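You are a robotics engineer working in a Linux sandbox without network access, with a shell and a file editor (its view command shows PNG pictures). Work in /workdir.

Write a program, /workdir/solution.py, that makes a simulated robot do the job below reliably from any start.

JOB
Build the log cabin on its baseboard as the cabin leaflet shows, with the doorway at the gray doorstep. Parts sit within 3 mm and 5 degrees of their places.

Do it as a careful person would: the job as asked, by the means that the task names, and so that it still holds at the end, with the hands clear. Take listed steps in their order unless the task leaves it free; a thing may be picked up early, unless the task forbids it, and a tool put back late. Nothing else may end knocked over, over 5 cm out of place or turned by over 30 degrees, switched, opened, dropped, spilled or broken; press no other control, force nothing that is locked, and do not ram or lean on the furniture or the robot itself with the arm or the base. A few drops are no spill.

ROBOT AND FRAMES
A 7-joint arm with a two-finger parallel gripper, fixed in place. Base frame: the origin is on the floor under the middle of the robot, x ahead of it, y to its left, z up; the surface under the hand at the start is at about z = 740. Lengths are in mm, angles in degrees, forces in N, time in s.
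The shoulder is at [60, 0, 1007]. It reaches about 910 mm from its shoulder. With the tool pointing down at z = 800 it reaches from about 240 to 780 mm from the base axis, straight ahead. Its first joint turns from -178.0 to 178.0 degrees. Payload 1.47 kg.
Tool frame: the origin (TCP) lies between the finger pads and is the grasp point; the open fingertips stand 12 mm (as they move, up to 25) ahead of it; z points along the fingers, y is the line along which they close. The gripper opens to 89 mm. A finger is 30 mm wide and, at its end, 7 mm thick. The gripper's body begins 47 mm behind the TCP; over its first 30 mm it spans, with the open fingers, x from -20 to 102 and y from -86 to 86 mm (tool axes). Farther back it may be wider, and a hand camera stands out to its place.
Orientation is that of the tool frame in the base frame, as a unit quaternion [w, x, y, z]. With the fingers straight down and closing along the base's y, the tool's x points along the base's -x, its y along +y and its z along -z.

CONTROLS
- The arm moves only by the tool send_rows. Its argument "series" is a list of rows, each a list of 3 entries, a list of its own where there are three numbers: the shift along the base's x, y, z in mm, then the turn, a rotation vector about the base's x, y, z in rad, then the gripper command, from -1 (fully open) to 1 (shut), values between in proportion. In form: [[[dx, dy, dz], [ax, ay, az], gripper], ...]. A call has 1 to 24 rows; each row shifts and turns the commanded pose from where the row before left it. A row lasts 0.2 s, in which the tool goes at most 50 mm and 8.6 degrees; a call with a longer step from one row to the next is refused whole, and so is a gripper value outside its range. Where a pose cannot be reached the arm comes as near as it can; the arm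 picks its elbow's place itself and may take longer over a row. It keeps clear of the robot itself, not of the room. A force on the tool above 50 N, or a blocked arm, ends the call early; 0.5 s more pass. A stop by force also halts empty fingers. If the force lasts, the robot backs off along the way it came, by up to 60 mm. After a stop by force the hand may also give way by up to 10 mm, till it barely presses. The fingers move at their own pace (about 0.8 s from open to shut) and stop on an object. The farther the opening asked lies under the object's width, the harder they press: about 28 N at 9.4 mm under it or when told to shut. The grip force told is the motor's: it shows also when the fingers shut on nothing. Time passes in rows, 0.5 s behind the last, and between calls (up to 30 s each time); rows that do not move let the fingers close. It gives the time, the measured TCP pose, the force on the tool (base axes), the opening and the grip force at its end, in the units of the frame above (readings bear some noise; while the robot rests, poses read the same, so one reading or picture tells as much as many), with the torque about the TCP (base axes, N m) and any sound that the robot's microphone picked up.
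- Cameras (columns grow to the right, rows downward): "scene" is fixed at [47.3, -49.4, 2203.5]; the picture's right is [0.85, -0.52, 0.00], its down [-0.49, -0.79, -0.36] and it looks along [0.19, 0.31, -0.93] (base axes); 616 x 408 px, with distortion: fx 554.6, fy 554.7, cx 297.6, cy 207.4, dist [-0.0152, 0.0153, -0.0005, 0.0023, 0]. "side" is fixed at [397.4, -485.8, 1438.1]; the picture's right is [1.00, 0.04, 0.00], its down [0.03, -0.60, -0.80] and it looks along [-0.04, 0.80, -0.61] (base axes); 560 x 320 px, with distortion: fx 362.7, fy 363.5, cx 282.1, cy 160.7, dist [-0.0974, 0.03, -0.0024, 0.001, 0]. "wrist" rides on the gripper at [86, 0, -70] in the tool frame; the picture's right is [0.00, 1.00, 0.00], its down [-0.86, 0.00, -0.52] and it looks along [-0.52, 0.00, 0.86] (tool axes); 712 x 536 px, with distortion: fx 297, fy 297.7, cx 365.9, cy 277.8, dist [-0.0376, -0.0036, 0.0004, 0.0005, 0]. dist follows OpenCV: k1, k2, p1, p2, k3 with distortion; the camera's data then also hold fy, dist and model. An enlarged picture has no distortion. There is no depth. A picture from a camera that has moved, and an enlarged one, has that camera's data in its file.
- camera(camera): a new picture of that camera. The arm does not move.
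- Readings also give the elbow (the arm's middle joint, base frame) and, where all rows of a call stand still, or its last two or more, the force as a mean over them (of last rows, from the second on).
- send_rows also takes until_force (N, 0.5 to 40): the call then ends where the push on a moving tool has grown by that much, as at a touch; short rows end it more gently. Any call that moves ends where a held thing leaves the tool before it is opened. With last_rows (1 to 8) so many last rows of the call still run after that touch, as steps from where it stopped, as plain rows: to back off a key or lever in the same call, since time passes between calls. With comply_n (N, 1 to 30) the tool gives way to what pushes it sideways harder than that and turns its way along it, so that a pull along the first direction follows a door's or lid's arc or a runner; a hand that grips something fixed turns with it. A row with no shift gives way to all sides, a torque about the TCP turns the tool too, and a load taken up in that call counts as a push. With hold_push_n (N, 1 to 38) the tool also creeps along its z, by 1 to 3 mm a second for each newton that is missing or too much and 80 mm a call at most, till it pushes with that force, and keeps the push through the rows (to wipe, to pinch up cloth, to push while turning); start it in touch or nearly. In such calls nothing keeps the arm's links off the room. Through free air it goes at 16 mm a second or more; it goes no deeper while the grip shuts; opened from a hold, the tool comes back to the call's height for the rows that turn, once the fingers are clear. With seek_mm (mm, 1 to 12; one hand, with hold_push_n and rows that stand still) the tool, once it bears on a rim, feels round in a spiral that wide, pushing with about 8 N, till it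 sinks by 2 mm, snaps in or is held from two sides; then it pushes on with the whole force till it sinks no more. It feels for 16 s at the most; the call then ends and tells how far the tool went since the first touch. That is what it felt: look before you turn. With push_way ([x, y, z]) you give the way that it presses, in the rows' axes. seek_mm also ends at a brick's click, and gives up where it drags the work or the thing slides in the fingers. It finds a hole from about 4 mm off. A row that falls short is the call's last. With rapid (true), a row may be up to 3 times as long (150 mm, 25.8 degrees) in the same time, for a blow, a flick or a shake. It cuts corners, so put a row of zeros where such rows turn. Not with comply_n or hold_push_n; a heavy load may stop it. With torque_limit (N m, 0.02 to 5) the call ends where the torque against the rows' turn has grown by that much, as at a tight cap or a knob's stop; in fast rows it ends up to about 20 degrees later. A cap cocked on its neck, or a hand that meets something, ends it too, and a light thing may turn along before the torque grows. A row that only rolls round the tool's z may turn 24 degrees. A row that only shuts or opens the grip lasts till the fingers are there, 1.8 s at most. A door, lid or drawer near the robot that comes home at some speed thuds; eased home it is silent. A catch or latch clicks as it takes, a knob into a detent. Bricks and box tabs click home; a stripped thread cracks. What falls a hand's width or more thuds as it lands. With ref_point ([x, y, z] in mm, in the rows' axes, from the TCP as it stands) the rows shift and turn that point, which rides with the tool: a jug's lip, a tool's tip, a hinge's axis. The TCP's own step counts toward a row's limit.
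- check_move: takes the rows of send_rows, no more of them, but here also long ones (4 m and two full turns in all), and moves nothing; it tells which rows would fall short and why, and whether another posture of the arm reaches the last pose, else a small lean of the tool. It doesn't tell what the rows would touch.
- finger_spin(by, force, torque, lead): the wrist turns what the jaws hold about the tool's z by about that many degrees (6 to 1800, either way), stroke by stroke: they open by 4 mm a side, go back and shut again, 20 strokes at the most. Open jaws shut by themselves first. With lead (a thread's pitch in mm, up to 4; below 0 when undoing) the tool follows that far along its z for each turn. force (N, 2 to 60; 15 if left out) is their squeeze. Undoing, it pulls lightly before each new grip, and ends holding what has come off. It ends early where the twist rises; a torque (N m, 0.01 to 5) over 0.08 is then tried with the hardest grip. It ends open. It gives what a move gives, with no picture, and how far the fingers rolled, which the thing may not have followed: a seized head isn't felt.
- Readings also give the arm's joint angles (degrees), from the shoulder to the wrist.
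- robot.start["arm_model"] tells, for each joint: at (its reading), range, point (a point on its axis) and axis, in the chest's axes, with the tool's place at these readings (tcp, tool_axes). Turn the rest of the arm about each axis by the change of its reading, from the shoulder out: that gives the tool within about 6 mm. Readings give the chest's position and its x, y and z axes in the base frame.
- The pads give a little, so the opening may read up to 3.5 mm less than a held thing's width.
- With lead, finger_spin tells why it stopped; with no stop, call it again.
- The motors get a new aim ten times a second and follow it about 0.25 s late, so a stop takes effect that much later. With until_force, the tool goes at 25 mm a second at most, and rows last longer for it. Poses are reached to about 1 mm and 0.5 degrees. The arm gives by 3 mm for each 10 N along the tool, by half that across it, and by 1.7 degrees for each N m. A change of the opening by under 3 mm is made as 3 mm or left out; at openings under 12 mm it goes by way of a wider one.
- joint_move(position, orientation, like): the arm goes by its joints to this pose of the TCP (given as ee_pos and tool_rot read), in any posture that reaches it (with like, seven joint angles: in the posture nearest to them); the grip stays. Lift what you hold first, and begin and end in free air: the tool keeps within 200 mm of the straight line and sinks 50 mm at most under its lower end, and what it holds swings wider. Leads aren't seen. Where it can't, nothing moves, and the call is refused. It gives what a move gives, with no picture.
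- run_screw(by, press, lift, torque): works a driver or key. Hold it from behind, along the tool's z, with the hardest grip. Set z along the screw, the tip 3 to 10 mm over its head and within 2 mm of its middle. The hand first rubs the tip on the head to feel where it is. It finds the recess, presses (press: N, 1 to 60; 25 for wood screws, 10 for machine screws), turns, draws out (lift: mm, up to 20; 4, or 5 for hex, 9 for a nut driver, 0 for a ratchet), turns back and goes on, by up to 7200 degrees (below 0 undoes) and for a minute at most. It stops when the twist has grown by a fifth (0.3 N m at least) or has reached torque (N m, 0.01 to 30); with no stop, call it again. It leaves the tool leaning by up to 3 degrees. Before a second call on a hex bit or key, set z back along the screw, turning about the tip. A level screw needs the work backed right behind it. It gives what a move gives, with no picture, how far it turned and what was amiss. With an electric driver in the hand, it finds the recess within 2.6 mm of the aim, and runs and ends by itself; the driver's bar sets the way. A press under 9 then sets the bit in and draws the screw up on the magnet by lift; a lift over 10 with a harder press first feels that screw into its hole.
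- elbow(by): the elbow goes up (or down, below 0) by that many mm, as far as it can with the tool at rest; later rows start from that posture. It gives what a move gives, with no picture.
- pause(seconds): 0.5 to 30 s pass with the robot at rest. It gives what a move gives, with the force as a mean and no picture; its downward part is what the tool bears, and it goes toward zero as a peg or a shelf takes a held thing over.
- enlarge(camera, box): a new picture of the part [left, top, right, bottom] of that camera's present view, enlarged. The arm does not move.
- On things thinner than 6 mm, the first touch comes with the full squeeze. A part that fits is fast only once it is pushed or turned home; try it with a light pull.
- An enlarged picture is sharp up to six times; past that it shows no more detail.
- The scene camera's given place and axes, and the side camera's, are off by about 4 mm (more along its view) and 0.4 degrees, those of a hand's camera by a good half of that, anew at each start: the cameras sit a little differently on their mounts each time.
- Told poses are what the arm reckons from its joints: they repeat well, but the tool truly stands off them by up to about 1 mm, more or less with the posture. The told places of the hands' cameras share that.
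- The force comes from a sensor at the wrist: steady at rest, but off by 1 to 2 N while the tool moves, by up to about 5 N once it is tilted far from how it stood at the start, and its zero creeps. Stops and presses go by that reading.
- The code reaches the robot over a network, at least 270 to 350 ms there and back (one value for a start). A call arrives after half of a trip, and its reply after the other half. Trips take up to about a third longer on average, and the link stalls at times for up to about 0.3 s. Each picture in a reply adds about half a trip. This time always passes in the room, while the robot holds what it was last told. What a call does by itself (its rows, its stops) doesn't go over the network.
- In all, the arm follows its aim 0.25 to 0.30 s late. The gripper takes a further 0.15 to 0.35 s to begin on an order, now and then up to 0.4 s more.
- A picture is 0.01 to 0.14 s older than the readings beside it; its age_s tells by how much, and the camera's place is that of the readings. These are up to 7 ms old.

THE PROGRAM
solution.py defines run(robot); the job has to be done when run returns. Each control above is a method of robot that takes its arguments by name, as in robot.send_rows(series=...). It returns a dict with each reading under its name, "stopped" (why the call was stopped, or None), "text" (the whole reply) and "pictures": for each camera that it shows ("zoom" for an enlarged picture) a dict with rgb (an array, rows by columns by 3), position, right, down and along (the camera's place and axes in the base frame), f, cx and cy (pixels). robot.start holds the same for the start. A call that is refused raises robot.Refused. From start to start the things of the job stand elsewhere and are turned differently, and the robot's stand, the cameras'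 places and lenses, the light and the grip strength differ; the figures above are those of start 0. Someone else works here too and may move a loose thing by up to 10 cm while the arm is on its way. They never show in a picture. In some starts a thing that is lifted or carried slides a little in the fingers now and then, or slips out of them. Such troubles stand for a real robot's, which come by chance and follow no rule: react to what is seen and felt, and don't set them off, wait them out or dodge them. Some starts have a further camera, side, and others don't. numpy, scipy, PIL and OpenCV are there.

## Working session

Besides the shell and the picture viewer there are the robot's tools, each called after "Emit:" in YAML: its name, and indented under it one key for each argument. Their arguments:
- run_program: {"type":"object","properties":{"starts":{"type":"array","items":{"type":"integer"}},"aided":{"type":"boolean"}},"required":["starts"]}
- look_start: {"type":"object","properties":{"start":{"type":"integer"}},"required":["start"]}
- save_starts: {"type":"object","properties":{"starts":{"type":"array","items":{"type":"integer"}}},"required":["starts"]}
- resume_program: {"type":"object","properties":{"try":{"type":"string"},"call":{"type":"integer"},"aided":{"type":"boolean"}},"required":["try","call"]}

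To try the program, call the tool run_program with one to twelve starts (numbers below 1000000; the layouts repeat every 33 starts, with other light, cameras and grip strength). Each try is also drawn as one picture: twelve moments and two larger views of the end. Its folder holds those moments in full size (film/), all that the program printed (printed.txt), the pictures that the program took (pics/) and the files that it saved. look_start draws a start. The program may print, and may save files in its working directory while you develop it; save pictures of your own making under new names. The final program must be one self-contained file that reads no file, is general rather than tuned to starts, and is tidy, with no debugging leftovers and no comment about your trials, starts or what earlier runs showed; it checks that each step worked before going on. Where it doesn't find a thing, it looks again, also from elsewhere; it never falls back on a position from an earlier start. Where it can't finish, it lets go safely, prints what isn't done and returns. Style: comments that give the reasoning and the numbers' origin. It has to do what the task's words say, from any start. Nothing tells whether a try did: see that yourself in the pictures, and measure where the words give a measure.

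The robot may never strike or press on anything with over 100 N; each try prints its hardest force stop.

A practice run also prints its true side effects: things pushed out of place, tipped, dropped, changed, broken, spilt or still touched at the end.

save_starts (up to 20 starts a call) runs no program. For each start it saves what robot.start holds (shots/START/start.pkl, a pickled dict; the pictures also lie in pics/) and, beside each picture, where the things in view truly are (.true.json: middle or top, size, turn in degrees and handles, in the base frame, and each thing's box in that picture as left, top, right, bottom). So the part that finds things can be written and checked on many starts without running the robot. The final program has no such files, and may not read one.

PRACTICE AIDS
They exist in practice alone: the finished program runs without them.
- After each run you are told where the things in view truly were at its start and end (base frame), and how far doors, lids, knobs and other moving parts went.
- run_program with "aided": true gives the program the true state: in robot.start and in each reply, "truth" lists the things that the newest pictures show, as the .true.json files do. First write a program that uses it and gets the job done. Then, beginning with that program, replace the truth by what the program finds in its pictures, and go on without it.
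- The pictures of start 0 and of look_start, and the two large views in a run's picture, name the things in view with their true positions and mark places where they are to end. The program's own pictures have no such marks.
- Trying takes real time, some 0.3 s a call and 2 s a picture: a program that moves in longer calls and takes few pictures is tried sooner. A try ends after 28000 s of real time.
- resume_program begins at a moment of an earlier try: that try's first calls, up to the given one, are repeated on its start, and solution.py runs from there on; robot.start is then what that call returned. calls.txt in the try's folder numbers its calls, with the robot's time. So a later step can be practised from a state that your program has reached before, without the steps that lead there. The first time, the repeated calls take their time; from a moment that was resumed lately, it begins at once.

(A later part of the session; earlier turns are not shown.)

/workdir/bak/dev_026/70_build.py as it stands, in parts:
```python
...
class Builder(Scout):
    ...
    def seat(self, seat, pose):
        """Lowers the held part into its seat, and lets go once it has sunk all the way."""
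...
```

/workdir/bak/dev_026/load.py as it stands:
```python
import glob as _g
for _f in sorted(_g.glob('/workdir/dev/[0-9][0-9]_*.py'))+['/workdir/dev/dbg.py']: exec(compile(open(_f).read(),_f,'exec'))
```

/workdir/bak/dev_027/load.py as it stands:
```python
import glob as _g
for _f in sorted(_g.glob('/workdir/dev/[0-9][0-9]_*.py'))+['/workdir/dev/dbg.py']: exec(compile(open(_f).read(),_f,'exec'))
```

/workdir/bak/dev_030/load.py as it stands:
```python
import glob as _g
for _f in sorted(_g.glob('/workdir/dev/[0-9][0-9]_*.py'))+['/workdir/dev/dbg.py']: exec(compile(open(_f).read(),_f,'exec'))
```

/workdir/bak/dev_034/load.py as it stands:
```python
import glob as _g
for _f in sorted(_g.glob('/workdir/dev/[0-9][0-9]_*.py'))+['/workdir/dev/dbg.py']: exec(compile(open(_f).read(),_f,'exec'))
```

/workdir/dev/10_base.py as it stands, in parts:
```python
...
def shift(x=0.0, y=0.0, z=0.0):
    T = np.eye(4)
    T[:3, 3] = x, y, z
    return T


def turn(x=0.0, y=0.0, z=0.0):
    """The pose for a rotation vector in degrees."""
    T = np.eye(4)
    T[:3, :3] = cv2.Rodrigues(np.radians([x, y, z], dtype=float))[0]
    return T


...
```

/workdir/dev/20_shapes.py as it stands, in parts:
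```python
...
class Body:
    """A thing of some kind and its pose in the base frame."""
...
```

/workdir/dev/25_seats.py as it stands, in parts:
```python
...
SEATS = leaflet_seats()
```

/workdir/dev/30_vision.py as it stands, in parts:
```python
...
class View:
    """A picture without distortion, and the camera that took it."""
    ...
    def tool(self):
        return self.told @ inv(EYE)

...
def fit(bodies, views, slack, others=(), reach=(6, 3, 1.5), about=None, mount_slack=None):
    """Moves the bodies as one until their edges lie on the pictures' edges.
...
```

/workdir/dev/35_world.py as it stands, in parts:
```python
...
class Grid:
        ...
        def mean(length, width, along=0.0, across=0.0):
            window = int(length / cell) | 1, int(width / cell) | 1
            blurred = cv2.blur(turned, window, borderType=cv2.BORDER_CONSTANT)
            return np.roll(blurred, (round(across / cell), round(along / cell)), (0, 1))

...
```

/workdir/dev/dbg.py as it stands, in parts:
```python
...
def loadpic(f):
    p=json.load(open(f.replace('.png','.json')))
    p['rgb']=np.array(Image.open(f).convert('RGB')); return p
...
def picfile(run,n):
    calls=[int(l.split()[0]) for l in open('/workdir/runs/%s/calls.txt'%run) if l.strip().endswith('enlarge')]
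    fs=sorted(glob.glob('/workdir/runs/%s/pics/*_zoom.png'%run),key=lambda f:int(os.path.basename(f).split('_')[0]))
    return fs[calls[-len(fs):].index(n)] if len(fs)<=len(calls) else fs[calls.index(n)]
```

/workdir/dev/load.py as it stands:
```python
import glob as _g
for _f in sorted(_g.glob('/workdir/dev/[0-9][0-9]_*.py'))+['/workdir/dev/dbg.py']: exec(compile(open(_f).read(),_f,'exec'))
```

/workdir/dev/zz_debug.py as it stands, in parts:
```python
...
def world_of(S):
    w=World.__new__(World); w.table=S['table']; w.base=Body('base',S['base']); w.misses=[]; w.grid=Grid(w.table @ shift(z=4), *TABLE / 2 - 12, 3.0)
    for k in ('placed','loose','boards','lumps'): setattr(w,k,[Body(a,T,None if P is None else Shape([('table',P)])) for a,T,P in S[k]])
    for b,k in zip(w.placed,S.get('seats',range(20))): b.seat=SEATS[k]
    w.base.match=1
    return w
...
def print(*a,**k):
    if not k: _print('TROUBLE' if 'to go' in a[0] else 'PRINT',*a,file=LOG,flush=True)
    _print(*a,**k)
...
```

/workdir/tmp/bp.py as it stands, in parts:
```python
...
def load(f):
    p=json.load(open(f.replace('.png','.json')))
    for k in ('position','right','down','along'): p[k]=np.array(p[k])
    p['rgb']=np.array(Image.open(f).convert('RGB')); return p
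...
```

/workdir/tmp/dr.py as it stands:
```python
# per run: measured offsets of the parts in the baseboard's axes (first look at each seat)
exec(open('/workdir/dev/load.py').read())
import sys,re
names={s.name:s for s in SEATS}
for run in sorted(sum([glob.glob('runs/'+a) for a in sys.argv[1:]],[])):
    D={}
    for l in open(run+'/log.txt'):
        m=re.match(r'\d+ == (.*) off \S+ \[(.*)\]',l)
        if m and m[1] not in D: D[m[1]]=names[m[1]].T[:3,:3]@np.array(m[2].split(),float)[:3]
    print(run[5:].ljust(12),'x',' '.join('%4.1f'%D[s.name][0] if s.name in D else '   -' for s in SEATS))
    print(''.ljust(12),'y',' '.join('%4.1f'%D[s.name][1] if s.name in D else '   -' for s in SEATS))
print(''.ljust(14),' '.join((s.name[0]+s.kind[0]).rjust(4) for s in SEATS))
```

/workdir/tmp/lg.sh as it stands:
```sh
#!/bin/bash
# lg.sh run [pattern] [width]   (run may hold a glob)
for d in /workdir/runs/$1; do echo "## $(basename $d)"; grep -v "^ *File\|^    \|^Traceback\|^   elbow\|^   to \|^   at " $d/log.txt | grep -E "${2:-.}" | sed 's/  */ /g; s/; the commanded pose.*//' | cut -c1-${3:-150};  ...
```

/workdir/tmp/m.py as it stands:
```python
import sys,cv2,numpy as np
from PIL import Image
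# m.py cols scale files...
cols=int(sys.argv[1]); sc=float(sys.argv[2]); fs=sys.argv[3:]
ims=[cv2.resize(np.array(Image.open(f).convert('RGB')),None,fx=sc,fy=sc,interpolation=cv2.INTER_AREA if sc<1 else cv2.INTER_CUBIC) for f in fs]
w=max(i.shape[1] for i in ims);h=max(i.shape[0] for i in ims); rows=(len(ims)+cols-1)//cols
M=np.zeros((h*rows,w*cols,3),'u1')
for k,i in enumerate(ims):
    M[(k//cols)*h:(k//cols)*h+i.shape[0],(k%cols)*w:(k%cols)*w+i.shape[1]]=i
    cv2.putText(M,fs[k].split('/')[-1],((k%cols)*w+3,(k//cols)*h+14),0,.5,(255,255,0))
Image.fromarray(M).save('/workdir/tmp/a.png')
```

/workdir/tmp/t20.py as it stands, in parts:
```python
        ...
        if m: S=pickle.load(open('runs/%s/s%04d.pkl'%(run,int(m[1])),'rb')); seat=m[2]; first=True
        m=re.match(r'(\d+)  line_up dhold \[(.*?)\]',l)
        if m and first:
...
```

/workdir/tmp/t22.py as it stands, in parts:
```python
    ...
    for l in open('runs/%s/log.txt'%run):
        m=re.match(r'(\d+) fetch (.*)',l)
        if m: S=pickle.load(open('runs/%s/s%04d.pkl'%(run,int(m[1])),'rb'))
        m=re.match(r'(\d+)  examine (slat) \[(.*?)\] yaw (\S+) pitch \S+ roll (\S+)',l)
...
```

```bash
cd /workdir; tmp/lg.sh "034_start32" "." 170 | sed -n '140,200p'; echo; tmp/lg.sh "034_start*" "^ *h " | grep -v '##' | awk '{print $2}' | sort -n | tr '\n' ' '
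```

```text
814 fetch lower front roof slat
821 examine slat [360.3 449.8 847.6] yaw -44.1 pitch 0.3 roll 31.4 m 0.77
827 == lower front roof slat off 1.00 [-0.6 2.7 -1.2 1. -0.3 0.1] m 0.78 t 1527
836 pick slat [359.2 450.6 847.9] yaw -44.3 pitch 0.3 roll 30.8 m 0.77 hold [-12. 0. 23.] lean 31 open 44.6 -> 32.7
840 line_up dhold [0.78, 0.59, -0.27, -0.02, 0.37, 0.25] m 0.74 dbase [-0.17, -0.01, -0.01] m 0.61
 h -0.3 False
853 == lower front roof slat off 1.18 [ 2.1 2.6 -1.1 0.9 -0.3 0. ] m 0.77 t 1574
861 shove [446.9 361.6 867.9] [441. 367.2 867.9]
867 == lower front roof slat off 0.96 [ 0.7 2.2 -1.8 0.9 -0.3 -0.1] m 0.78 t 1601
867 fetch lower front roof slat
874 examine slat [361. 448.8 847.6] yaw -44.4 pitch 0.2 roll 31.3 m 0.78
881 == lower front roof slat off 0.94 [ 0.6 2.1 -1.8 0.8 -0.3 -0.1] m 0.78 t 1621
890 pick slat [360.4 449.9 847. ] yaw -44.5 pitch 0.3 roll 30.7 m 0.74 hold [-12. 0. 23.] lean 31 open 44.6 -> 32.7
893 line_up dhold [0.44, 0.59, -0.33, -0.02, 0.47, 0.29] m 0.73 dbase [-0.19, 0.01, 0.01] m 0.59
 h 1.0 False
905 == lower front roof slat off 1.66 [ 1.8 2.5 3.9 0.7 -0. 0.4] m 0.71 t 1666
905 fetch lower front roof slat
911 examine slat [360.9 446.8 849.6] yaw -43.9 pitch 0.3 roll 19.9 m 0.77
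917 == lower front roof slat off 1.48 [ 1.6 2.1 3.5 0.6 -0. 0.3] m 0.72 t 1683
TROUBLE With 3 parts to go: the fingers shut to 0 mm on the roof slat.
926 stock: missing {} surplus {}
980 stock done: missing {} surplus {} ['slat [363.2 449.2 848.4] yaw 135.9 pitch -0.2 roll -31.6 m 0.71']
980 fetch lower front roof slat
986 examine slat [363.4 449. 847.4] yaw 135.9 pitch -0.3 roll -31.4 m 0.75
992 == lower front roof slat off 1.19 [ 2. 2.7 -1.2 0.9 -0.2 0.1] m 0.75 t 1815
1000 shove [448.1 362.8 867.9] [442.3 368.3 867.9]
1006 == lower front roof slat off 1.00 [-0.3 2.6 -1.5 1. -0.2 0. ] m 0.72 t 1841
1015 pick slat [360.5 450.5 847.6] yaw 135.7 pitch -0.2 roll -30.8 m 0.78 hold [-12. 0. 23.] lean 31 open 44.6 -> 32.7
1019 line_up dhold [0.37, 0.58, -0.05, -0.01, -0.08, 0.22] m 0.76 dbase [-0.51, -0.39, 0.0] m 0.59
 h 0.2 False
TROUBLE With 3 parts to go: the lower front roof slat isn't to be seen in its seat.
1032 stock: missing {'slat': 1} surplus {}
1083 stock done: missing {} surplus {} ['slat [353. 438.1 845.3] yaw 136.8 pitch -0.3 roll 168.2 m 0.61']
1083 fetch lower front roof slat
1089 examine slat [353.4 437.8 844.6] yaw 136.6 pitch -0.3 roll 168.0 m 0.67
1098 pick slat [352.5 439. 844.6] yaw 136.9 pitch -0.3 roll 168.0 m 0.73 hold [-12. 0. 23.] lean 12 open 44.6 -> 32.7
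1102 line_up dhold [1.28, 0.57, -0.35, -0.02, 0.38, 0.21] m 0.78 dbase [-0.22, -1.03, 0.08] m 0.56
 h 1.2 False
1114 == lower front roof slat off 0.96 [ 0.1 2.5 -1.3 1. -0.2 0. ] m 0.71 t 2043
1114 fetch lower front roof slat
1120 examine slat [361.3 449.8 847.5] yaw -44.1 pitch 0.2 roll 31.1 m 0.77
1126 == lower front roof slat off 0.95 [ 0.1 2.3 -1.7 0.8 -0.2 0. ] m 0.77 t 2060
1135 pick slat [360.6 449.8 847.3] yaw -44.2 pitch 0.3 roll 30.6 m 0.77 hold [-12. 0. 23.] lean 31 open 44.6 -> 32.7
1138 line_up dhold [0.66, 0.58, -0.07, -0.01, -0.05, 0.14] m 0.77 dbase [-0.43, -0.39, 0.06] m 0.57
 h 0.8 False
1151 == lower front roof slat off 1.07 [-1. 2.9 -1. 1. -0.2 -0. ] m 0.70 t 2106
1151 fetch lower front roof slat
1157 examine slat [360.3 451. 848.5] yaw -44.2 pitch 0.3 roll 31.4 m 0.76
1164 == lower front roof slat off 1.11 [-1.2 3. -0.7 1. -0.2 -0. ] m 0.76 t 2124
1173 pick slat [359.2 450.5 848.5] yaw -44.4 pitch 0.3 roll 30.8 m 0.77 hold [-12. 0. 23.] lean 31 open 44.6 -> 32.7
1176 line_up dhold [1.73, 0.56, 0.38, -0.01, -0.68, 0.07] m 0.77 dbase [-0.48, -0.36, 0.13] m 0.57
 h 0.8 False
1189 == lower front roof slat off 1.17 [-1.3 3.2 -0.7 1.1 -0.2 0.1] m 0.72 t 2171
1189 fetch lower front roof slat
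1197 examine slat [360.3 451.4 848.3] yaw -44.1 pitch 0.4 roll 31.3 m 0.75
1203 == lower front roof slat off 1.10 [-1.2 2.9 -1. 0.9 -0.2 0. ] m 0.76 t 2191
1212 pick slat [359.4 450.6 848.2] yaw -44.4 pitch 0.3 roll 30.7 m 0.77 hold [-12. 0. 23.] lean 31 open 44.6 -> 32.7
1215 line_up dhold [1.34, 0.49, 0.14, -0.01, -0.46, 0.21] m 0.73 dbase [-0.29, -0.58, 0.07] m 0.57
 h 0.0 False
1228 == lower front roof slat off 1.04 [-0.7 2.9 -1. 1. -0.3 -0.1] m 0.70 t 2238
1228 fetch lower front roof slat

-1.2 -0.5 -0.5 -0.4 -0.4 -0.4 -0.3 -0.3 -0.3 -0.3 -0.3 -0.3 -0.3 -0.3 -0.2 -0.2 -0.2 -0.2 -0.2 -0.2 -0.2 -0.2 -0.2 -0.2 -0.1 -0.1 -0.1 -0.1 -0.1 -0.1 -0.1 -0.1 -0.1 -0.1 -0.1 -0.1 -0.0 -0.0 -0.0 -0.0 -0.0 -0.0 -0.0 0.0 0.0 0.0 0.0 0.0 0.0 0.0 0.0 0.0 0.0 0.0 0.0 0.0 0.1 0.1 0.1 0.1 0.1 0.1 0.1 0.1 0.1 0.1 0.1 0.1 0.1 0.2 0.2 0.2 0.2 0.2 0.2 0.2 0.2 0.2 0.2 0.2 0.2 0.2 0.2 0.2 0.2 0.2 0.2 0.2 0.3 0.3 0.3 0.3 0.3 0.3 0.3 0.3 0.3 0.3 0.3 0.3 0.3 0.4 0.4 0.4 0.4 0.4 0.4 0.4 0.4 0.4 0.4 0.4 0.4 0.4 0.4 0.4 0.4 0.4 0.4 0.4 0.4 0.4 0.4 0.5 0.5 0.5 0.5 0.5 0.5 0.5 0.5 0.5 0.5 0.5 0.5 0.6 0.6 0.6 0.6 0.6 0.6 0.6 0.6 0.6 0.6 0.6 0.7 0.7 0.7 0.7 0.7 0.7 0.7 0.7 0.8 0.8 0.8 0.8 0.8 0.8 0.8 0.8 0.8 0.9 0.9 1.0 1.0 1.0 1.1 1.1 1.1 1.1 1.2 1.2 1.2 1.2 1.3 1.3 1.4 1.5 1.5 1.5 1.6 2.3 2.4 3.9 4.0 4.3 4.3 4.5 4.6 4.6 4.6 4.7 4.8 4.9 5.0 5.1 5.2 5.5 6.1 
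```

```bash
cd /workdir; python3 tmp/dr.py "027*"; for r in 034_start32 034_start8; do echo $r; grep -n "true\|truly" -i runs/$r/printed.txt | head; done; ls runs/034_start32/film
```

```text
027_start0   x -0.4  0.0  0.5  0.4 -0.1  0.6 -0.0  0.8  1.0  0.4 -0.8  0.3  0.9  0.4 -0.5  0.6 -0.7  0.5 -0.0  0.6
             y -0.1  0.3 -0.9  1.1  0.6 -0.6 -0.3  0.0 -0.5  0.9 -0.7  0.4 -0.5  1.2  0.1 -0.4 -0.5  0.0 -0.7  0.5
027_start11  x -0.4  0.7 -0.6 -0.3 -0.5 -0.4 -0.3 -1.0  0.5 -0.8 -1.2 -1.0 -0.9 -1.0 -1.3  0.8 -0.5  1.1 -1.4  0.4
             y -0.2 -0.8  0.8 -0.1 -1.0 -0.3 -0.2  0.9 -0.3  0.5  0.6 -0.9  0.6 -0.2  0.3 -0.3 -0.2  0.4 -0.4  0.6
027_start13  x  0.3  0.2  0.0  0.1  0.5  0.3  0.1 -1.7 -0.1  0.3 -0.7  0.2  0.3  0.1 -0.6  1.0 -0.5 -0.6 -0.0  0.1
             y -0.6  0.7  0.5 -0.6  0.4 -0.4  0.1  1.0 -0.3 -0.5  0.0  0.6  0.8  0.9  0.3  0.6  0.3  0.7 -0.1  0.7
027_start2   x -0.7  0.2 -0.1  0.2 -0.8 -0.5  0.0 -0.3  0.9  0.1 -0.6 -0.1 -0.7  0.2 -0.4 -0.6  0.5 -0.9 -0.6 -0.9
             y  0.3 -0.2  0.2 -0.0  0.6 -0.1  0.2 -0.1 -0.1  0.7 -0.4 -0.1 -1.0 -0.1 -0.6 -0.1 -0.7 -0.1 -1.0  0.1
027_start22  x -0.0 -0.1  0.5  0.6 -0.6 -0.6  0.2 -0.6 -0.9 -0.2 -0.6  0.5 -0.4 -0.4 -0.5 -0.1 -0.3 -0.9 -0.1 -0.5
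             y -0.1  0.4  0.1  0.2  0.7 -0.9 -0.4  0.3  0.0  0.5 -0.4 -0.0 -0.7  0.0 -0.1  0.4 -0.2  0.1 -0.5  0.2
027_start25  x -0.0 -0.3 -1.1 -0.3 -0.1 -1.0  0.1 -0.7 -0.9 -1.2 -0.6  0.6 -0.3  0.1 -1.3    -    -    -    -    -
             y -0.7 -0.4  0.3  0.7 -0.9 -0.6 -0.6  0.2  0.9 -0.3 -0.3 -0.4 -0.2  0.4  0.2    -    -    -    -    -
027_start28  x -0.9  0.7 -0.7  0.3 -0.1  0.6  0.5 -0.6  0.5  0.2 -0.6  0.5  0.4  1.1 -0.2 -0.4  2.2 -1.0  1.3 -1.3
             y  0.5 -0.4 -0.6  0.5  0.6  1.1 -0.2  0.3 -0.6  0.1  0.8  0.3  0.7 -0.2  1.4  0.6  0.3  0.4 -0.2  0.6
027_start9   x -0.3  0.2 -1.2  0.6 -0.2 -0.1 -0.5 -1.0  0.2  0.1 -1.1 -0.3 -1.3 -1.3  0.2  0.1 -0.3  0.2 -0.1 -0.8
             y -0.6 -0.4  0.5  0.7 -0.1 -0.9 -1.0 -1.3  0.2 -0.5 -0.3 -0.5 -1.0 -0.4 -0.3  0.4 -0.0  0.4 -0.2  0.5
                 le   re   bl   ld   rd   le   re   bl   ld   rd   le   re   bl   fl   lg   rg   ls   ls   us   us
034_start32
034_start8
00_0s.png
01_65s.png
02_201s.png
03_393s.png
04_673s.png
05_926s.png
06_1412s.png
07_1929s.png
08_2374s.png
09_2771s.png
10_3410s.png
11_3974s.png
```

```bash
cd /workdir; ls shots/32 shots/32/pics; python3 -c "
import json
d=json.load(open('shots/32/pics/000_scene.true.json'))
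print(type(d))
for x in (d if isinstance(d,list) else d.get('things',d)): print(x)
" | cut -c1-330 | head -40; cat dev/res.sh; cat dev/mk.sh
```

```text
shots/32:
pics
start.pkl

shots/32/pics:
000_scene.json
000_scene.png
000_scene.true.json
000_side.json
000_side.png
000_side.true.json
000_wrist.json
000_wrist.png
000_wrist.true.json
<class 'dict'>
{'name': 'cabin baseboard', 'centre': [385.0, 474.0, 755.0], 'size': [244.0, 168.0, 31.0], 'yaw': -44.0, 'tilt': 0, 'foot_top_z': [740.0, 771.0], 'box': [240, 156, 352, 258]}
{'name': 'end wall log', 'centre': [-24.0, 662.0, 759.0], 'size': [114.0, 14.0, 20.0], 'yaw': -49.0, 'tilt': 0, 'foot_top_z': [749.0, 768.0], 'box': [160, 336, 208, 365]}
{'name': 'end wall log', 'centre': [123.0, 536.0, 759.0], 'size': [114.0, 14.0, 20.0], 'yaw': -47.0, 'tilt': 0, 'foot_top_z': [749.0, 768.0], 'box': [228, 285, 271, 314]}
{'name': 'doorway log', 'centre': [258.0, 612.0, 759.0], 'size': [75.0, 14.0, 20.0], 'yaw': 43.0, 'tilt': 0, 'foot_top_z': [749.0, 768.0], 'box': [223, 227, 243, 255]}
{'name': 'doorway log', 'centre': [349.0, 676.0, 759.0], 'size': [75.0, 14.0, 20.0], 'yaw': -114.0, 'tilt': 0, 'foot_top_z': [749.0, 768.0], 'box': [204, 192, 231, 213]}
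{'name': 'long wall log', 'centre': [145.0, 711.0, 759.0], 'size': [190.0, 14.0, 20.0], 'yaw': -47.0, 'tilt': 0, 'foot_top_z': [749.0, 768.0], 'box': [147, 254, 218, 299]}
{'name': 'end wall log', 'centre': [57.0, 674.0, 759.0], 'size': [114.0, 14.0, 20.0], 'yaw': -47.0, 'tilt': 0, 'foot_top_z': [749.0, 768.0], 'box': [165, 301, 211, 330]}
{'name': 'end wall log', 'centre': [156.0, 567.0, 759.0], 'size': [114.0, 14.0, 20.0], 'yaw': -47.0, 'tilt': 0, 'foot_top_z': [749.0, 768.0], 'box': [218, 270, 262, 298]}
{'name': 'doorway log', 'centre': [655.0, 79.0, 747.0], 'size': [75.0, 14.0, 20.0], 'yaw': -131.0, 'tilt': 90, 'foot_top_z': [740.0, 754.0], 'box': [445, 130, 469, 155]}
{'name': 'doorway log', 'centre': [713.0, 242.0, 759.0], 'size': [75.0, 14.0, 20.0], 'yaw': -44.0, 'tilt': 0, 'foot_top_z': [749.0, 768.0], 'box': [390, 100, 415, 120]}
{'name': 'long wall log', 'centre': [178.0, 742.0, 759.0], 'size': [190.0, 14.0, 20.0], 'yaw': -47.0, 'tilt': 0, 'foot_top_z': [749.0, 768.0], 'box': [139, 239, 210, 283]}
{'name': 'end wall log', 'centre': [90.0, 705.0, 759.0], 'size': [114.0, 14.0, 20.0], 'yaw': -47.0, 'tilt': 0, 'foot_top_z': [749.0, 768.0], 'box': [157, 284, 202, 314]}
{'name': 'end wall log', 'centre': [189.0, 598.0, 759.0], 'size': [114.0, 14.0, 20.0], 'yaw': -47.0, 'tilt': 0, 'foot_top_z': [749.0, 768.0], 'box': [210, 254, 253, 283]}
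{'name': 'long wall log', 'centre': [211.0, 773.0, 759.0], 'size': [190.0, 14.0, 20.0], 'yaw': -47.0, 'tilt': 0, 'foot_top_z': [749.0, 768.0], 'box': [132, 225, 202, 267]}
{'name': 'long wall log', 'centre': [244.0, 803.0, 759.0], 'size': [190.0, 14.0, 20.0], 'yaw': -47.0, 'tilt': 0, 'foot_top_z': [749.0, 768.0], 'box': [124, 210, 194, 252]}
{'name': 'cabin gable', 'centre': [617.0, 344.0, 775.0], 'size': [134.0, 15.0, 52.0], 'yaw': -47.0, 'tilt': 0, 'foot_top_z': [749.0, 801.0], 'box': [338, 120, 382, 150]}
#!/bin/bash
# usage: res.sh runs/NNN_startS call [extra files] -> solution.py that resumes from the saved state
cd /workdir; f=$(printf "%s/s%04d.pkl" $1 $2); shift; shift
echo "RESUME='$(base64 -w0 $f)'" > tmp/resume.py; dev/mk.sh dev/zz_debug.py tmp/resume.py "$@"
#!/bin/bash
# usage: mk.sh [extra files] -> solution.py
cd /workdir && cat dev/[0-9][0-9]_*.py "$@" > solution.py
```

```bash
cd /workdir; ls runs/034_start32/ | grep '^o0[3-8]' | tr '\n' ' '; python3 tmp/m.py 2 1.0 runs/034_start32/o0317.jpg runs/034_start32/o0320.jpg runs/034_start32/o0811.jpg runs/034_start32/o0814.jpg
```

```text
o0300.jpg o0307.jpg o0316.jpg o0320.jpg o0340.jpg o0349.jpg o0352.jpg o0395.jpg o0404.jpg o0408.jpg o0428.jpg o0435.jpg o0445.jpg o0448.jpg o0468.jpg o0478.jpg o0481.jpg o0524.jpg o0533.jpg o0536.jpg o0582.jpg o0589.jpg o0598.jpg o0601.jpg o0621.jpg o0631.jpg o0634.jpg o0653.jpg o0662.jpg o0665.jpg o0683.jpg o0692.jpg o0695.jpg o0715.jpg o0802.jpg o0811.jpg o0814.jpg o0824.jpg o0827.jpg o0840.jpg o0850.jpg o0853.jpg o0864.jpg o0867.jpg o0877.jpg o0881.jpg o0893.jpg Traceback (most recent call last):
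  File "/workdir/tmp/m.py", line 5, in <module>
    ims=[cv2.resize(np.array(Image.open(f).convert('RGB')),None,fx=sc,fy=sc,interpolation=cv2.INTER_AREA if sc<1 else cv2.INTER_CUBIC) for f in fs]
                             ~~~~~~~~~~^^^
    fp = builtins.open(filename, "rb")
FileNotFoundError: [Errno 2] No such file or directory: 'runs/034_start32/o0317.jpg'
```

```bash
cd /workdir; python3 tmp/m.py 2 0.9 runs/034_start32/o0533.jpg runs/034_start32/o0536.jpg runs/034_start32/o0811.jpg runs/034_start32/o0814.jpg
```

```text
(no output)
```

View /workdir/tmp/a.png

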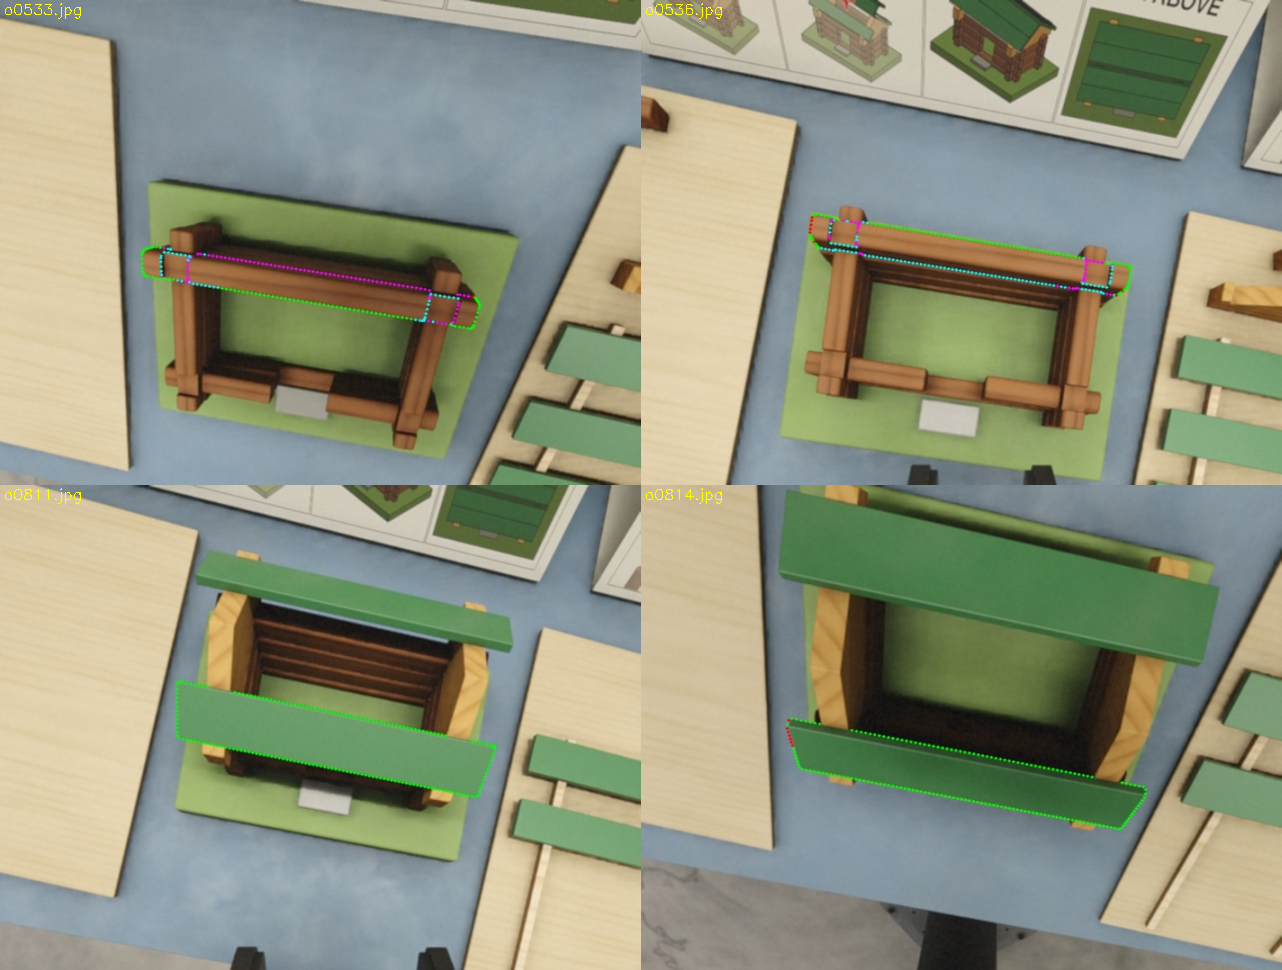

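```bash
cd /workdir; python3 tmp/m.py 3 0.7 runs/034_start32/o0300.jpg runs/034_start32/o0428.jpg runs/034_start32/o0435.jpg runs/034_start32/o0524.jpg runs/034_start32/o0582.jpg runs/034_start32/o0621.jpg
```

```text
(no output)
```

View /workdir/tmp/a.png

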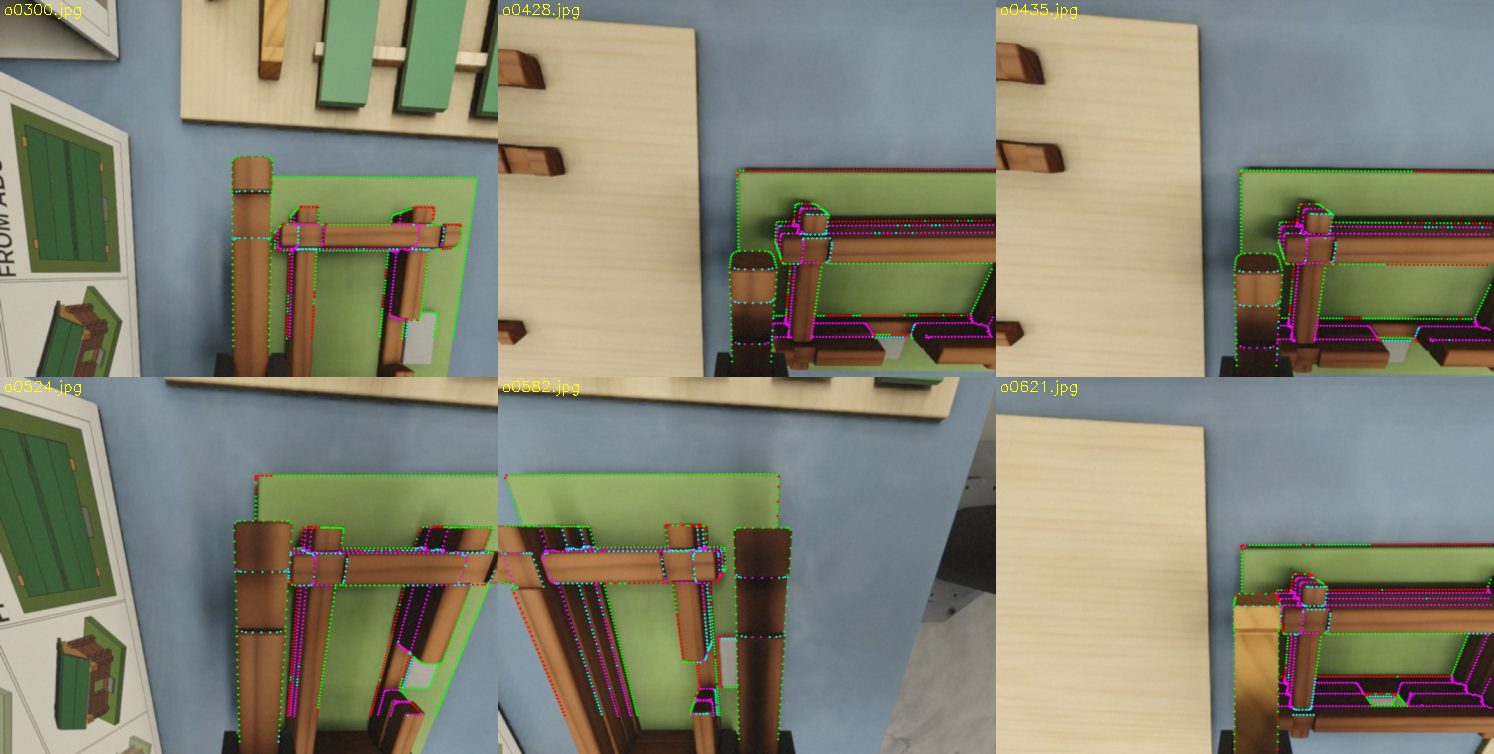

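```bash
cd /workdir; cat dev/dbg.py dev/load.py; cat tmp/t32.py; ls runs/034_start32/pics | sed -n 30,40p; for r in 027 034; do tmp/lg.sh "${r}_*" "^ *h " | grep -v '##' | awk '{n++; if ($2>2.6) m++} END {print n, m}'; done
```

```text
import glob, json, os, pickle, time
from PIL import Image
np.set_printoptions(precision=2,suppress=True,linewidth=200)
def loadpic(f):
    p=json.load(open(f.replace('.png','.json')))
    p['rgb']=np.array(Image.open(f).convert('RGB')); return p
def overlay(view,bodies,others=(),s=1.5,gam=0.7):
    im=cv2.resize((255*(view.rgb.clip(0,255)/255)**gam).astype('u1'),None,fx=s,fy=s,interpolation=cv2.INTER_CUBIC)
    for b in bodies:
        e=Edges(b,view,list(bodies)+list(others),1.5)
        if not e.count: continue
        g,w=e.pull(np.zeros(e.count),0.4)
        for u,ww,su in zip(view.project(e.at)[0],w,e.sure):
            c=((0,255,0) if su else (0,255,255)) if ww>.4 else ((255,0,0) if su else (255,0,255))
            cv2.circle(im,tuple(int(x) for x in ((u+.5)*s-.5)*16),16,c,-1,cv2.LINE_AA,4)
    return im
def sheet(ims,out,cols,labels=None):
    w=max(i.shape[1] for i in ims);h=max(i.shape[0] for i in ims); rows=(len(ims)+cols-1)//cols
    M=np.zeros((h*rows,w*cols,3),'u1')
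    for k,i in enumerate(ims):
        M[(k//cols)*h:(k//cols)*h+i.shape[0],(k%cols)*w:(k%cols)*w+i.shape[1]]=i
        if labels: cv2.putText(M,str(labels[k]),((k%cols)*w+3,(k//cols)*h+14),0,.5,(255,255,0))
    Image.fromarray(M).save(out)
def desc(b):
    T=b.T; return '%s %s yaw %.1f pitch %.1f roll %.1f m %.2f'%(b.kind,b.middle.round(1),heading(T[:3,0]),math.degrees(math.asin(T[2,0])),math.degrees(math.atan2(T[2,1],T[2,2])),b.match)
def world_of(S):
    if isinstance(S,str): S=pickle.load(open(S,'rb'))
    w=World.__new__(World); w.table=S['table']; w.base=Body('base',S['base']); w.misses=[]; w.grid=Grid(w.table @ shift(z=4), *TABLE / 2 - 12, 3.0)
    for k in ('placed','loose','boards','lumps'): setattr(w,k,[Body(a,T,None if P is None else Shape([('table',P)])) for a,T,P in S[k]])
    for b,k in zip(w.placed,S.get('seats',range(20))): b.seat=SEATS[k]
    w.base.match=1
    return w
def picfile(run,n):
    calls=[int(l.split()[0]) for l in open('/workdir/runs/%s/calls.txt'%run) if l.strip().endswith('enlarge')]
    fs=sorted(glob.glob('/workdir/runs/%s/pics/*_zoom.png'%run),key=lambda f:int(os.path.basename(f).split('_')[0]))
    return fs[calls[-len(fs):].index(n)] if len(fs)<=len(calls) else fs[calls.index(n)]
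import glob as _g
for _f in sorted(_g.glob('/workdir/dev/[0-9][0-9]_*.py'))+['/workdir/dev/dbg.py']: exec(compile(open(_f).read(),_f,'exec'))
exec(open('/workdir/dev/load.py').read())
import sys
def stock_views(run,n):
    S=pickle.load(open('runs/%s/k%04d.pkl'%(run,n),'rb')); w=world_of(S)
    calls=[int(l.split()[0]) for l in open('/workdir/runs/%s/calls.txt'%run) if l.strip().endswith('enlarge')]
    end=min(int(l.split()[0]) for l in open('runs/%s/log.txt'%run) if 'stock done' in l and int(l.split()[0])>n)
    return w,[View(loadpic(picfile(run,c)),0.0,S['mount'],S['cast']) for c in calls if n<c<=end]
if __name__=='__main__':
  _c=World.confirm
  def confirm(self,body,views):
        d=desc(body); r=_c(self,body,views); print('  ',len(views),d,'->',desc(body),r); return r
  World.confirm=confirm
  for a in sys.argv[1:]:
    run,n=a.split(':'); w,views=stock_views(run,int(n)); views=views[:15]
    w.start_afresh(views[:10]); print(a,dict(w.missing),dict(w.surplus),len(views))
    for kind in list(w.missing):
        t=time.time(); w.search(views,kind); print('  ',dict(w.missing),'%.0f s'%(time.time()-t))
050_zoom.png
055_zoom.json
055_zoom.png
059_zoom.json
059_zoom.png
063_zoom.json
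063_zoom.png
069_zoom.json
069_zoom.png
074_zoom.json
074_zoom.png
173 18
201 16
```

```bash
cd /workdir; cat > tmp/t40.py <<'EOF'
# base-only against whole-cabin fits, in the line-up view and the two views after
exec(open('/workdir/dev/load.py').read())
import sys,re
names={s.name:s for s in SEATS}
SL=[3,3,.01,.01,.01,.7]
def one(run):
    L=open('runs/%s/log.txt'%run).read().split('\n'); out=[]; done=set()
    calls=[int(l.split()[0]) for l in open('runs/%s/calls.txt'%run) if l.strip().endswith('enlarge')]
    for l in L:
        m=re.match(r'(\d+) fetch',l)
        if m: sn=int(m[1]); lu=None
        m=re.match(r'(\d+) line_up',l)
        if m: lu=int(m[1])
        m=re.match(r'(\d+) == (.*) off \S+ \[(.*)\]',l)
        if m and lu and m[2] not in done:
            done.add(m[2]); n=int(m[1]); seat=names[m[2]]
            S=pickle.load(open('runs/%s/s%04d.pkl'%(run,sn),'rb')); w=world_of(S)
            wd=32.7 if seat.kind=='slat' else 14.5
            vs=[View(loadpic(picfile(run,c)),wd+9,S['mount'],S['cast']) for c in [c for c in calls if c<=n][-2:]]
            vl=View(loadpic(picfile(run,lu)),wd,S['mount'],S['cast'])
            part=Body(seat.kind,w.base.T@seat.T); T0=[b.T for b in w.cabin]
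            def reset(Ts=T0):
                for b,T in zip(w.cabin,Ts): b.T=T
            fit(w.cabin,vs,SL,[part],(4,2,1.2)); A=w.base.T; TA=[b.T for b in w.cabin]
            part.T=A@seat.T
            fit([w.base],vs,SL,w.cabin+[part],(4,2,1.2)); B=w.base.T; mB=w.base.match
            TB=[B@inv(A)@T for T in TA]; reset(TB)
            fit([part],vs,[3,3,3,.3,2,2],w.cabin,(5,2.5,1.2)); P=(inv(B)@part.T-seat.T)[:3,3]
            # the held part as a plain occluder
            held=Body(seat.kind,vl.tool@shift(0,0,18)@turn(x=180)); 
            fit([w.base],[vl],SL,w.cabin+[held],(4,2,1.2)); Lb=w.base.T; mL=w.base.match; reset(TB)
            fit(w.cabin,[vl],SL,[held],(4,2,1.2)); Lc=w.base.T
            at=lambda T:(inv(B)@T@seat.T-seat.T)[:2,3]
            out.append(dict(run=run,k=SEATS.index(seat),P=P,A=at(A),Lb=at(Lb),Lc=at(Lc),mB=mB,mL=mL,prev=at(T0[0]),look=(inv(B)@vl.tool)[:2,0]))
    return out
if __name__=='__main__':
    R=sum([one(r) for r in sys.argv[2:]],[]); pickle.dump(R,open(sys.argv[1],'wb'))
EOF
export OMP_NUM_THREADS=1; (python3 tmp/t40.py tmp/r1.pkl 034_start32 034_start8 034_start6 034_start7 &  python3 tmp/t40.py tmp/r2.pkl 034_start10 034_start27 034_start29 034_start3; wait)
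cat > tmp/t41.py <<'EOF'
import pickle,numpy as np
R=pickle.load(open('/workdir/tmp/r1.pkl','rb'))+pickle.load(open('/workdir/tmp/r2.pkl','rb'))
for run in dict.fromkeys(r['run'] for r in R):
    rs=[r for r in R if r['run']==run]; print(run)
    for key in ('P','A','Lb','Lc'):
        for i in (0,1): print(key.ljust(3),'xy'[i],' '.join('%4.1f'%r[key][i] for r in rs))
    print('mL   ',' '.join('%4.2f'%r['mL'] for r in rs))
for key in ('A','Lb','Lc','prev'):
    v=np.array([r[key] for r in R]); lk=np.array([r['look'] for r in R]); al=(v*lk).sum(1); ac=v[:,1]*lk[:,0]-v[:,0]*lk[:,1]
    print(key,'along look %.2f+-%.2f across %.2f+-%.2f'%(al.mean(),al.std(),ac.mean(),ac.std()))
EOF
python3 tmp/t41.py | (head -30; echo ...; tail -4)
```

```text
...Traceback (most recent call last):
  File "/workdir/tmp/t41.py", line 9, in <module>
    v=np.array([r[key] for r in R]); lk=np.array([r['look'] for r in R]); al=(v*lk).sum(1); ac=v[:,1]*lk[:,0]-v[:,0]*lk[:,1]
                                                                             ~~~~~~~~~~^^^
    return umr_sum(a, axis, dtype, out, keepdims, initial, where)
numpy.exceptions.AxisError: axis 1 is out of bounds for array of dimension 1
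```

```bash
cd /workdir; sed -i "s/(\\\\d+) line_up/(\\\\d+) +line_up/" tmp/t40.py; export OMP_NUM_THREADS=1; (python3 tmp/t40.py tmp/r1.pkl 034_start32 034_start8 034_start6 034_start7 &  python3 tmp/t40.py tmp/r2.pkl 034_start10 034_start27 034_start29 034_start3; wait); python3 tmp/t41.py > tmp/o.txt; head -30 tmp/o.txt; tail -4 tmp/o.txt
```

```text
034_start32
P   x -0.6 -0.1  0.1  1.6  1.4  0.6  0.6 -0.7  2.0  0.6  0.5  0.5 -0.4 -0.1 -1.0  0.2 -0.6 -0.7
P   y -0.6 -0.1  0.2 -0.2  1.4  0.1 -0.2  1.9 -0.2  1.6 -0.4  1.2  2.1  2.0  2.3  1.5  2.4  3.1
A   x  0.0 -0.1 -0.1  0.2  1.1  0.1  0.2  0.1  0.4  0.1  0.0  0.2  0.1 -0.0 -0.0 -0.2 -0.1 -0.1
A   y  0.0  0.0 -0.0  0.0  0.1 -0.2  0.0  0.1  0.9  0.1  0.2  0.2  0.1  1.0  0.3  0.1  0.1  0.2
Lb  x  0.4  0.9 -0.4  0.5  1.5  0.7 -0.1  0.6 -0.1 -0.4  0.0  0.6  0.9  0.4  0.5 -0.3 -0.2 -0.8
Lb  y -0.7 -0.6 -0.4  0.2 -0.5 -0.8 -1.1  0.1 -0.4 -0.9 -0.1 -1.1 -0.1 -0.6 -0.9 -0.7  1.1  0.1
Lc  x  0.4  0.9 -0.4 -0.1  1.4  0.6 -0.2  0.8  0.0  0.4  0.1  1.0  0.8  0.5 -0.4 -0.4  0.7 -0.7
Lc  y -0.7 -0.6 -0.4  0.2 -0.3 -0.5 -0.9 -0.0 -0.1 -0.8 -0.1  1.6  0.1  1.1  2.2 -0.7  1.6  0.1
mL    0.55 0.54 0.79 0.74 0.72 0.58 0.53 0.63 0.75 0.70 0.65 0.58 0.62 0.75 0.52 0.74 0.59 0.61
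034_start8
P   x -0.0  0.4 -1.2  0.9 -0.5 -0.3 -0.1 -1.6 -0.2 -0.1 -1.6 -0.6 -0.7  0.1 -0.2 -0.4 -1.0  1.4 -0.6  0.3
P   y  0.1  0.2  0.3  0.7  0.8  1.3  0.1  1.0  1.3  1.7  1.2  0.7  1.0  2.2  1.7  2.2  1.7  2.4  1.2  2.7
A   x  0.0 -0.0 -0.1 -0.0 -0.0 -0.0 -0.1 -0.1 -0.1  0.0 -0.1 -0.0 -0.1 -0.0 -0.0  0.0 -0.3 -0.2 -0.2 -0.2
A   y  0.0 -0.0  0.0  0.1  0.3  0.0  0.1  0.0  0.5  0.8  0.1  0.1  0.2  0.3  0.1  0.1 -0.0  0.1 -0.3  0.2
Lb  x  0.3 -0.1  0.1 -0.2  0.6  0.0  0.3  0.2 -0.0  0.2 -0.1  0.0 -0.1 -0.2  0.3  0.2 -1.2  0.1 -1.1  1.4
Lb  y -0.2 -0.1 -0.3  0.2  0.5 -1.4 -1.0 -0.5 -0.0 -0.2 -1.1 -1.2 -0.0 -0.3 -1.1 -1.3  0.4  0.0 -0.1  0.4
Lc  x  0.3 -0.1  0.3 -0.4  0.4 -0.2 -0.1  0.1 -0.2 -0.1 -0.8 -0.7 -0.3 -0.2 -0.7  0.3 -1.0  0.2 -1.0 -0.0
Lc  y -0.2 -0.1 -0.3  0.3  0.5 -0.2  0.6 -0.2  0.7  0.4  0.5 -1.3  0.3  1.3  1.2  1.4  0.2 -0.0 -0.2  0.3
mL    0.61 0.58 0.79 0.75 0.75 0.44 0.44 0.62 0.70 0.73 0.55 0.52 0.67 0.77 0.44 0.44 0.59 0.61 0.65 0.72
034_start6
P   x -0.5 -0.4 -0.4 -0.2 -0.5 -1.4  0.1 -1.8 -1.8  0.1 -1.8 -0.0 -1.0 -0.7 -0.5  0.3 -0.6 -0.3  0.2 -0.2
P   y  0.5  0.0 -0.6 -0.7 -1.4 -1.6 -1.2 -2.1 -0.5 -1.2 -0.7 -0.8 -1.2 -2.2 -1.4 -0.4 -0.3 -0.3 -1.2 -0.2
A   x  0.0 -0.1 -0.1 -0.2 -0.2 -0.1 -0.2 -0.3 -0.6 -0.1 -0.2 -0.1 -0.2 -0.2 -0.2 -0.0  0.0  0.2 -0.0  0.0
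A   y -0.0 -0.0 -0.0 -0.3 -0.2 -0.1 -0.1 -0.0 -0.2 -0.2 -0.1 -0.0 -0.2 -0.1  0.0 -0.2 -0.3 -0.6 -0.9 -0.5
Lb  x -0.0 -0.2  0.1  0.5 -0.2  0.3 -0.0  0.1  1.3 -0.1  0.0  0.2 -0.1 -0.2  0.3 -0.5  0.7  1.3  1.0  1.5
Lb  y -0.4 -0.4  0.1  0.5  0.7 -1.3 -1.2 -0.3  0.2  0.7 -0.9 -0.7  0.0  0.2 -0.8 -0.5  0.6 -0.0 -0.0 -0.1
Lc  x -0.0 -0.2 -0.1  0.4 -0.2  0.1 -0.3  0.1 -0.1 -0.3 -0.8 -0.2 -0.1 -0.3 -1.1 -0.9  0.5  0.7  0.8  1.2
Lc  y -0.4 -0.4  0.2  0.4  0.6 -1.4 -1.1 -0.4 -0.2  0.5 -1.1 -0.7 -0.1 -0.3 -1.1 -0.7  0.4 -0.6 -0.3 -0.3
mL    0.55 0.61 0.75 0.77 0.74 0.64 0.57 0.69 0.72 0.74 0.62 0.60 0.63 0.78 0.59 0.50 0.65 0.57 0.73 0.74
A along look -0.01+-0.19 across 0.11+-0.42
Lb along look -0.45+-0.50 across -0.02+-0.47
Lc along look -0.17+-0.59 across 0.10+-0.54
prev along look -0.02+-0.38 across 0.11+-0.52
```

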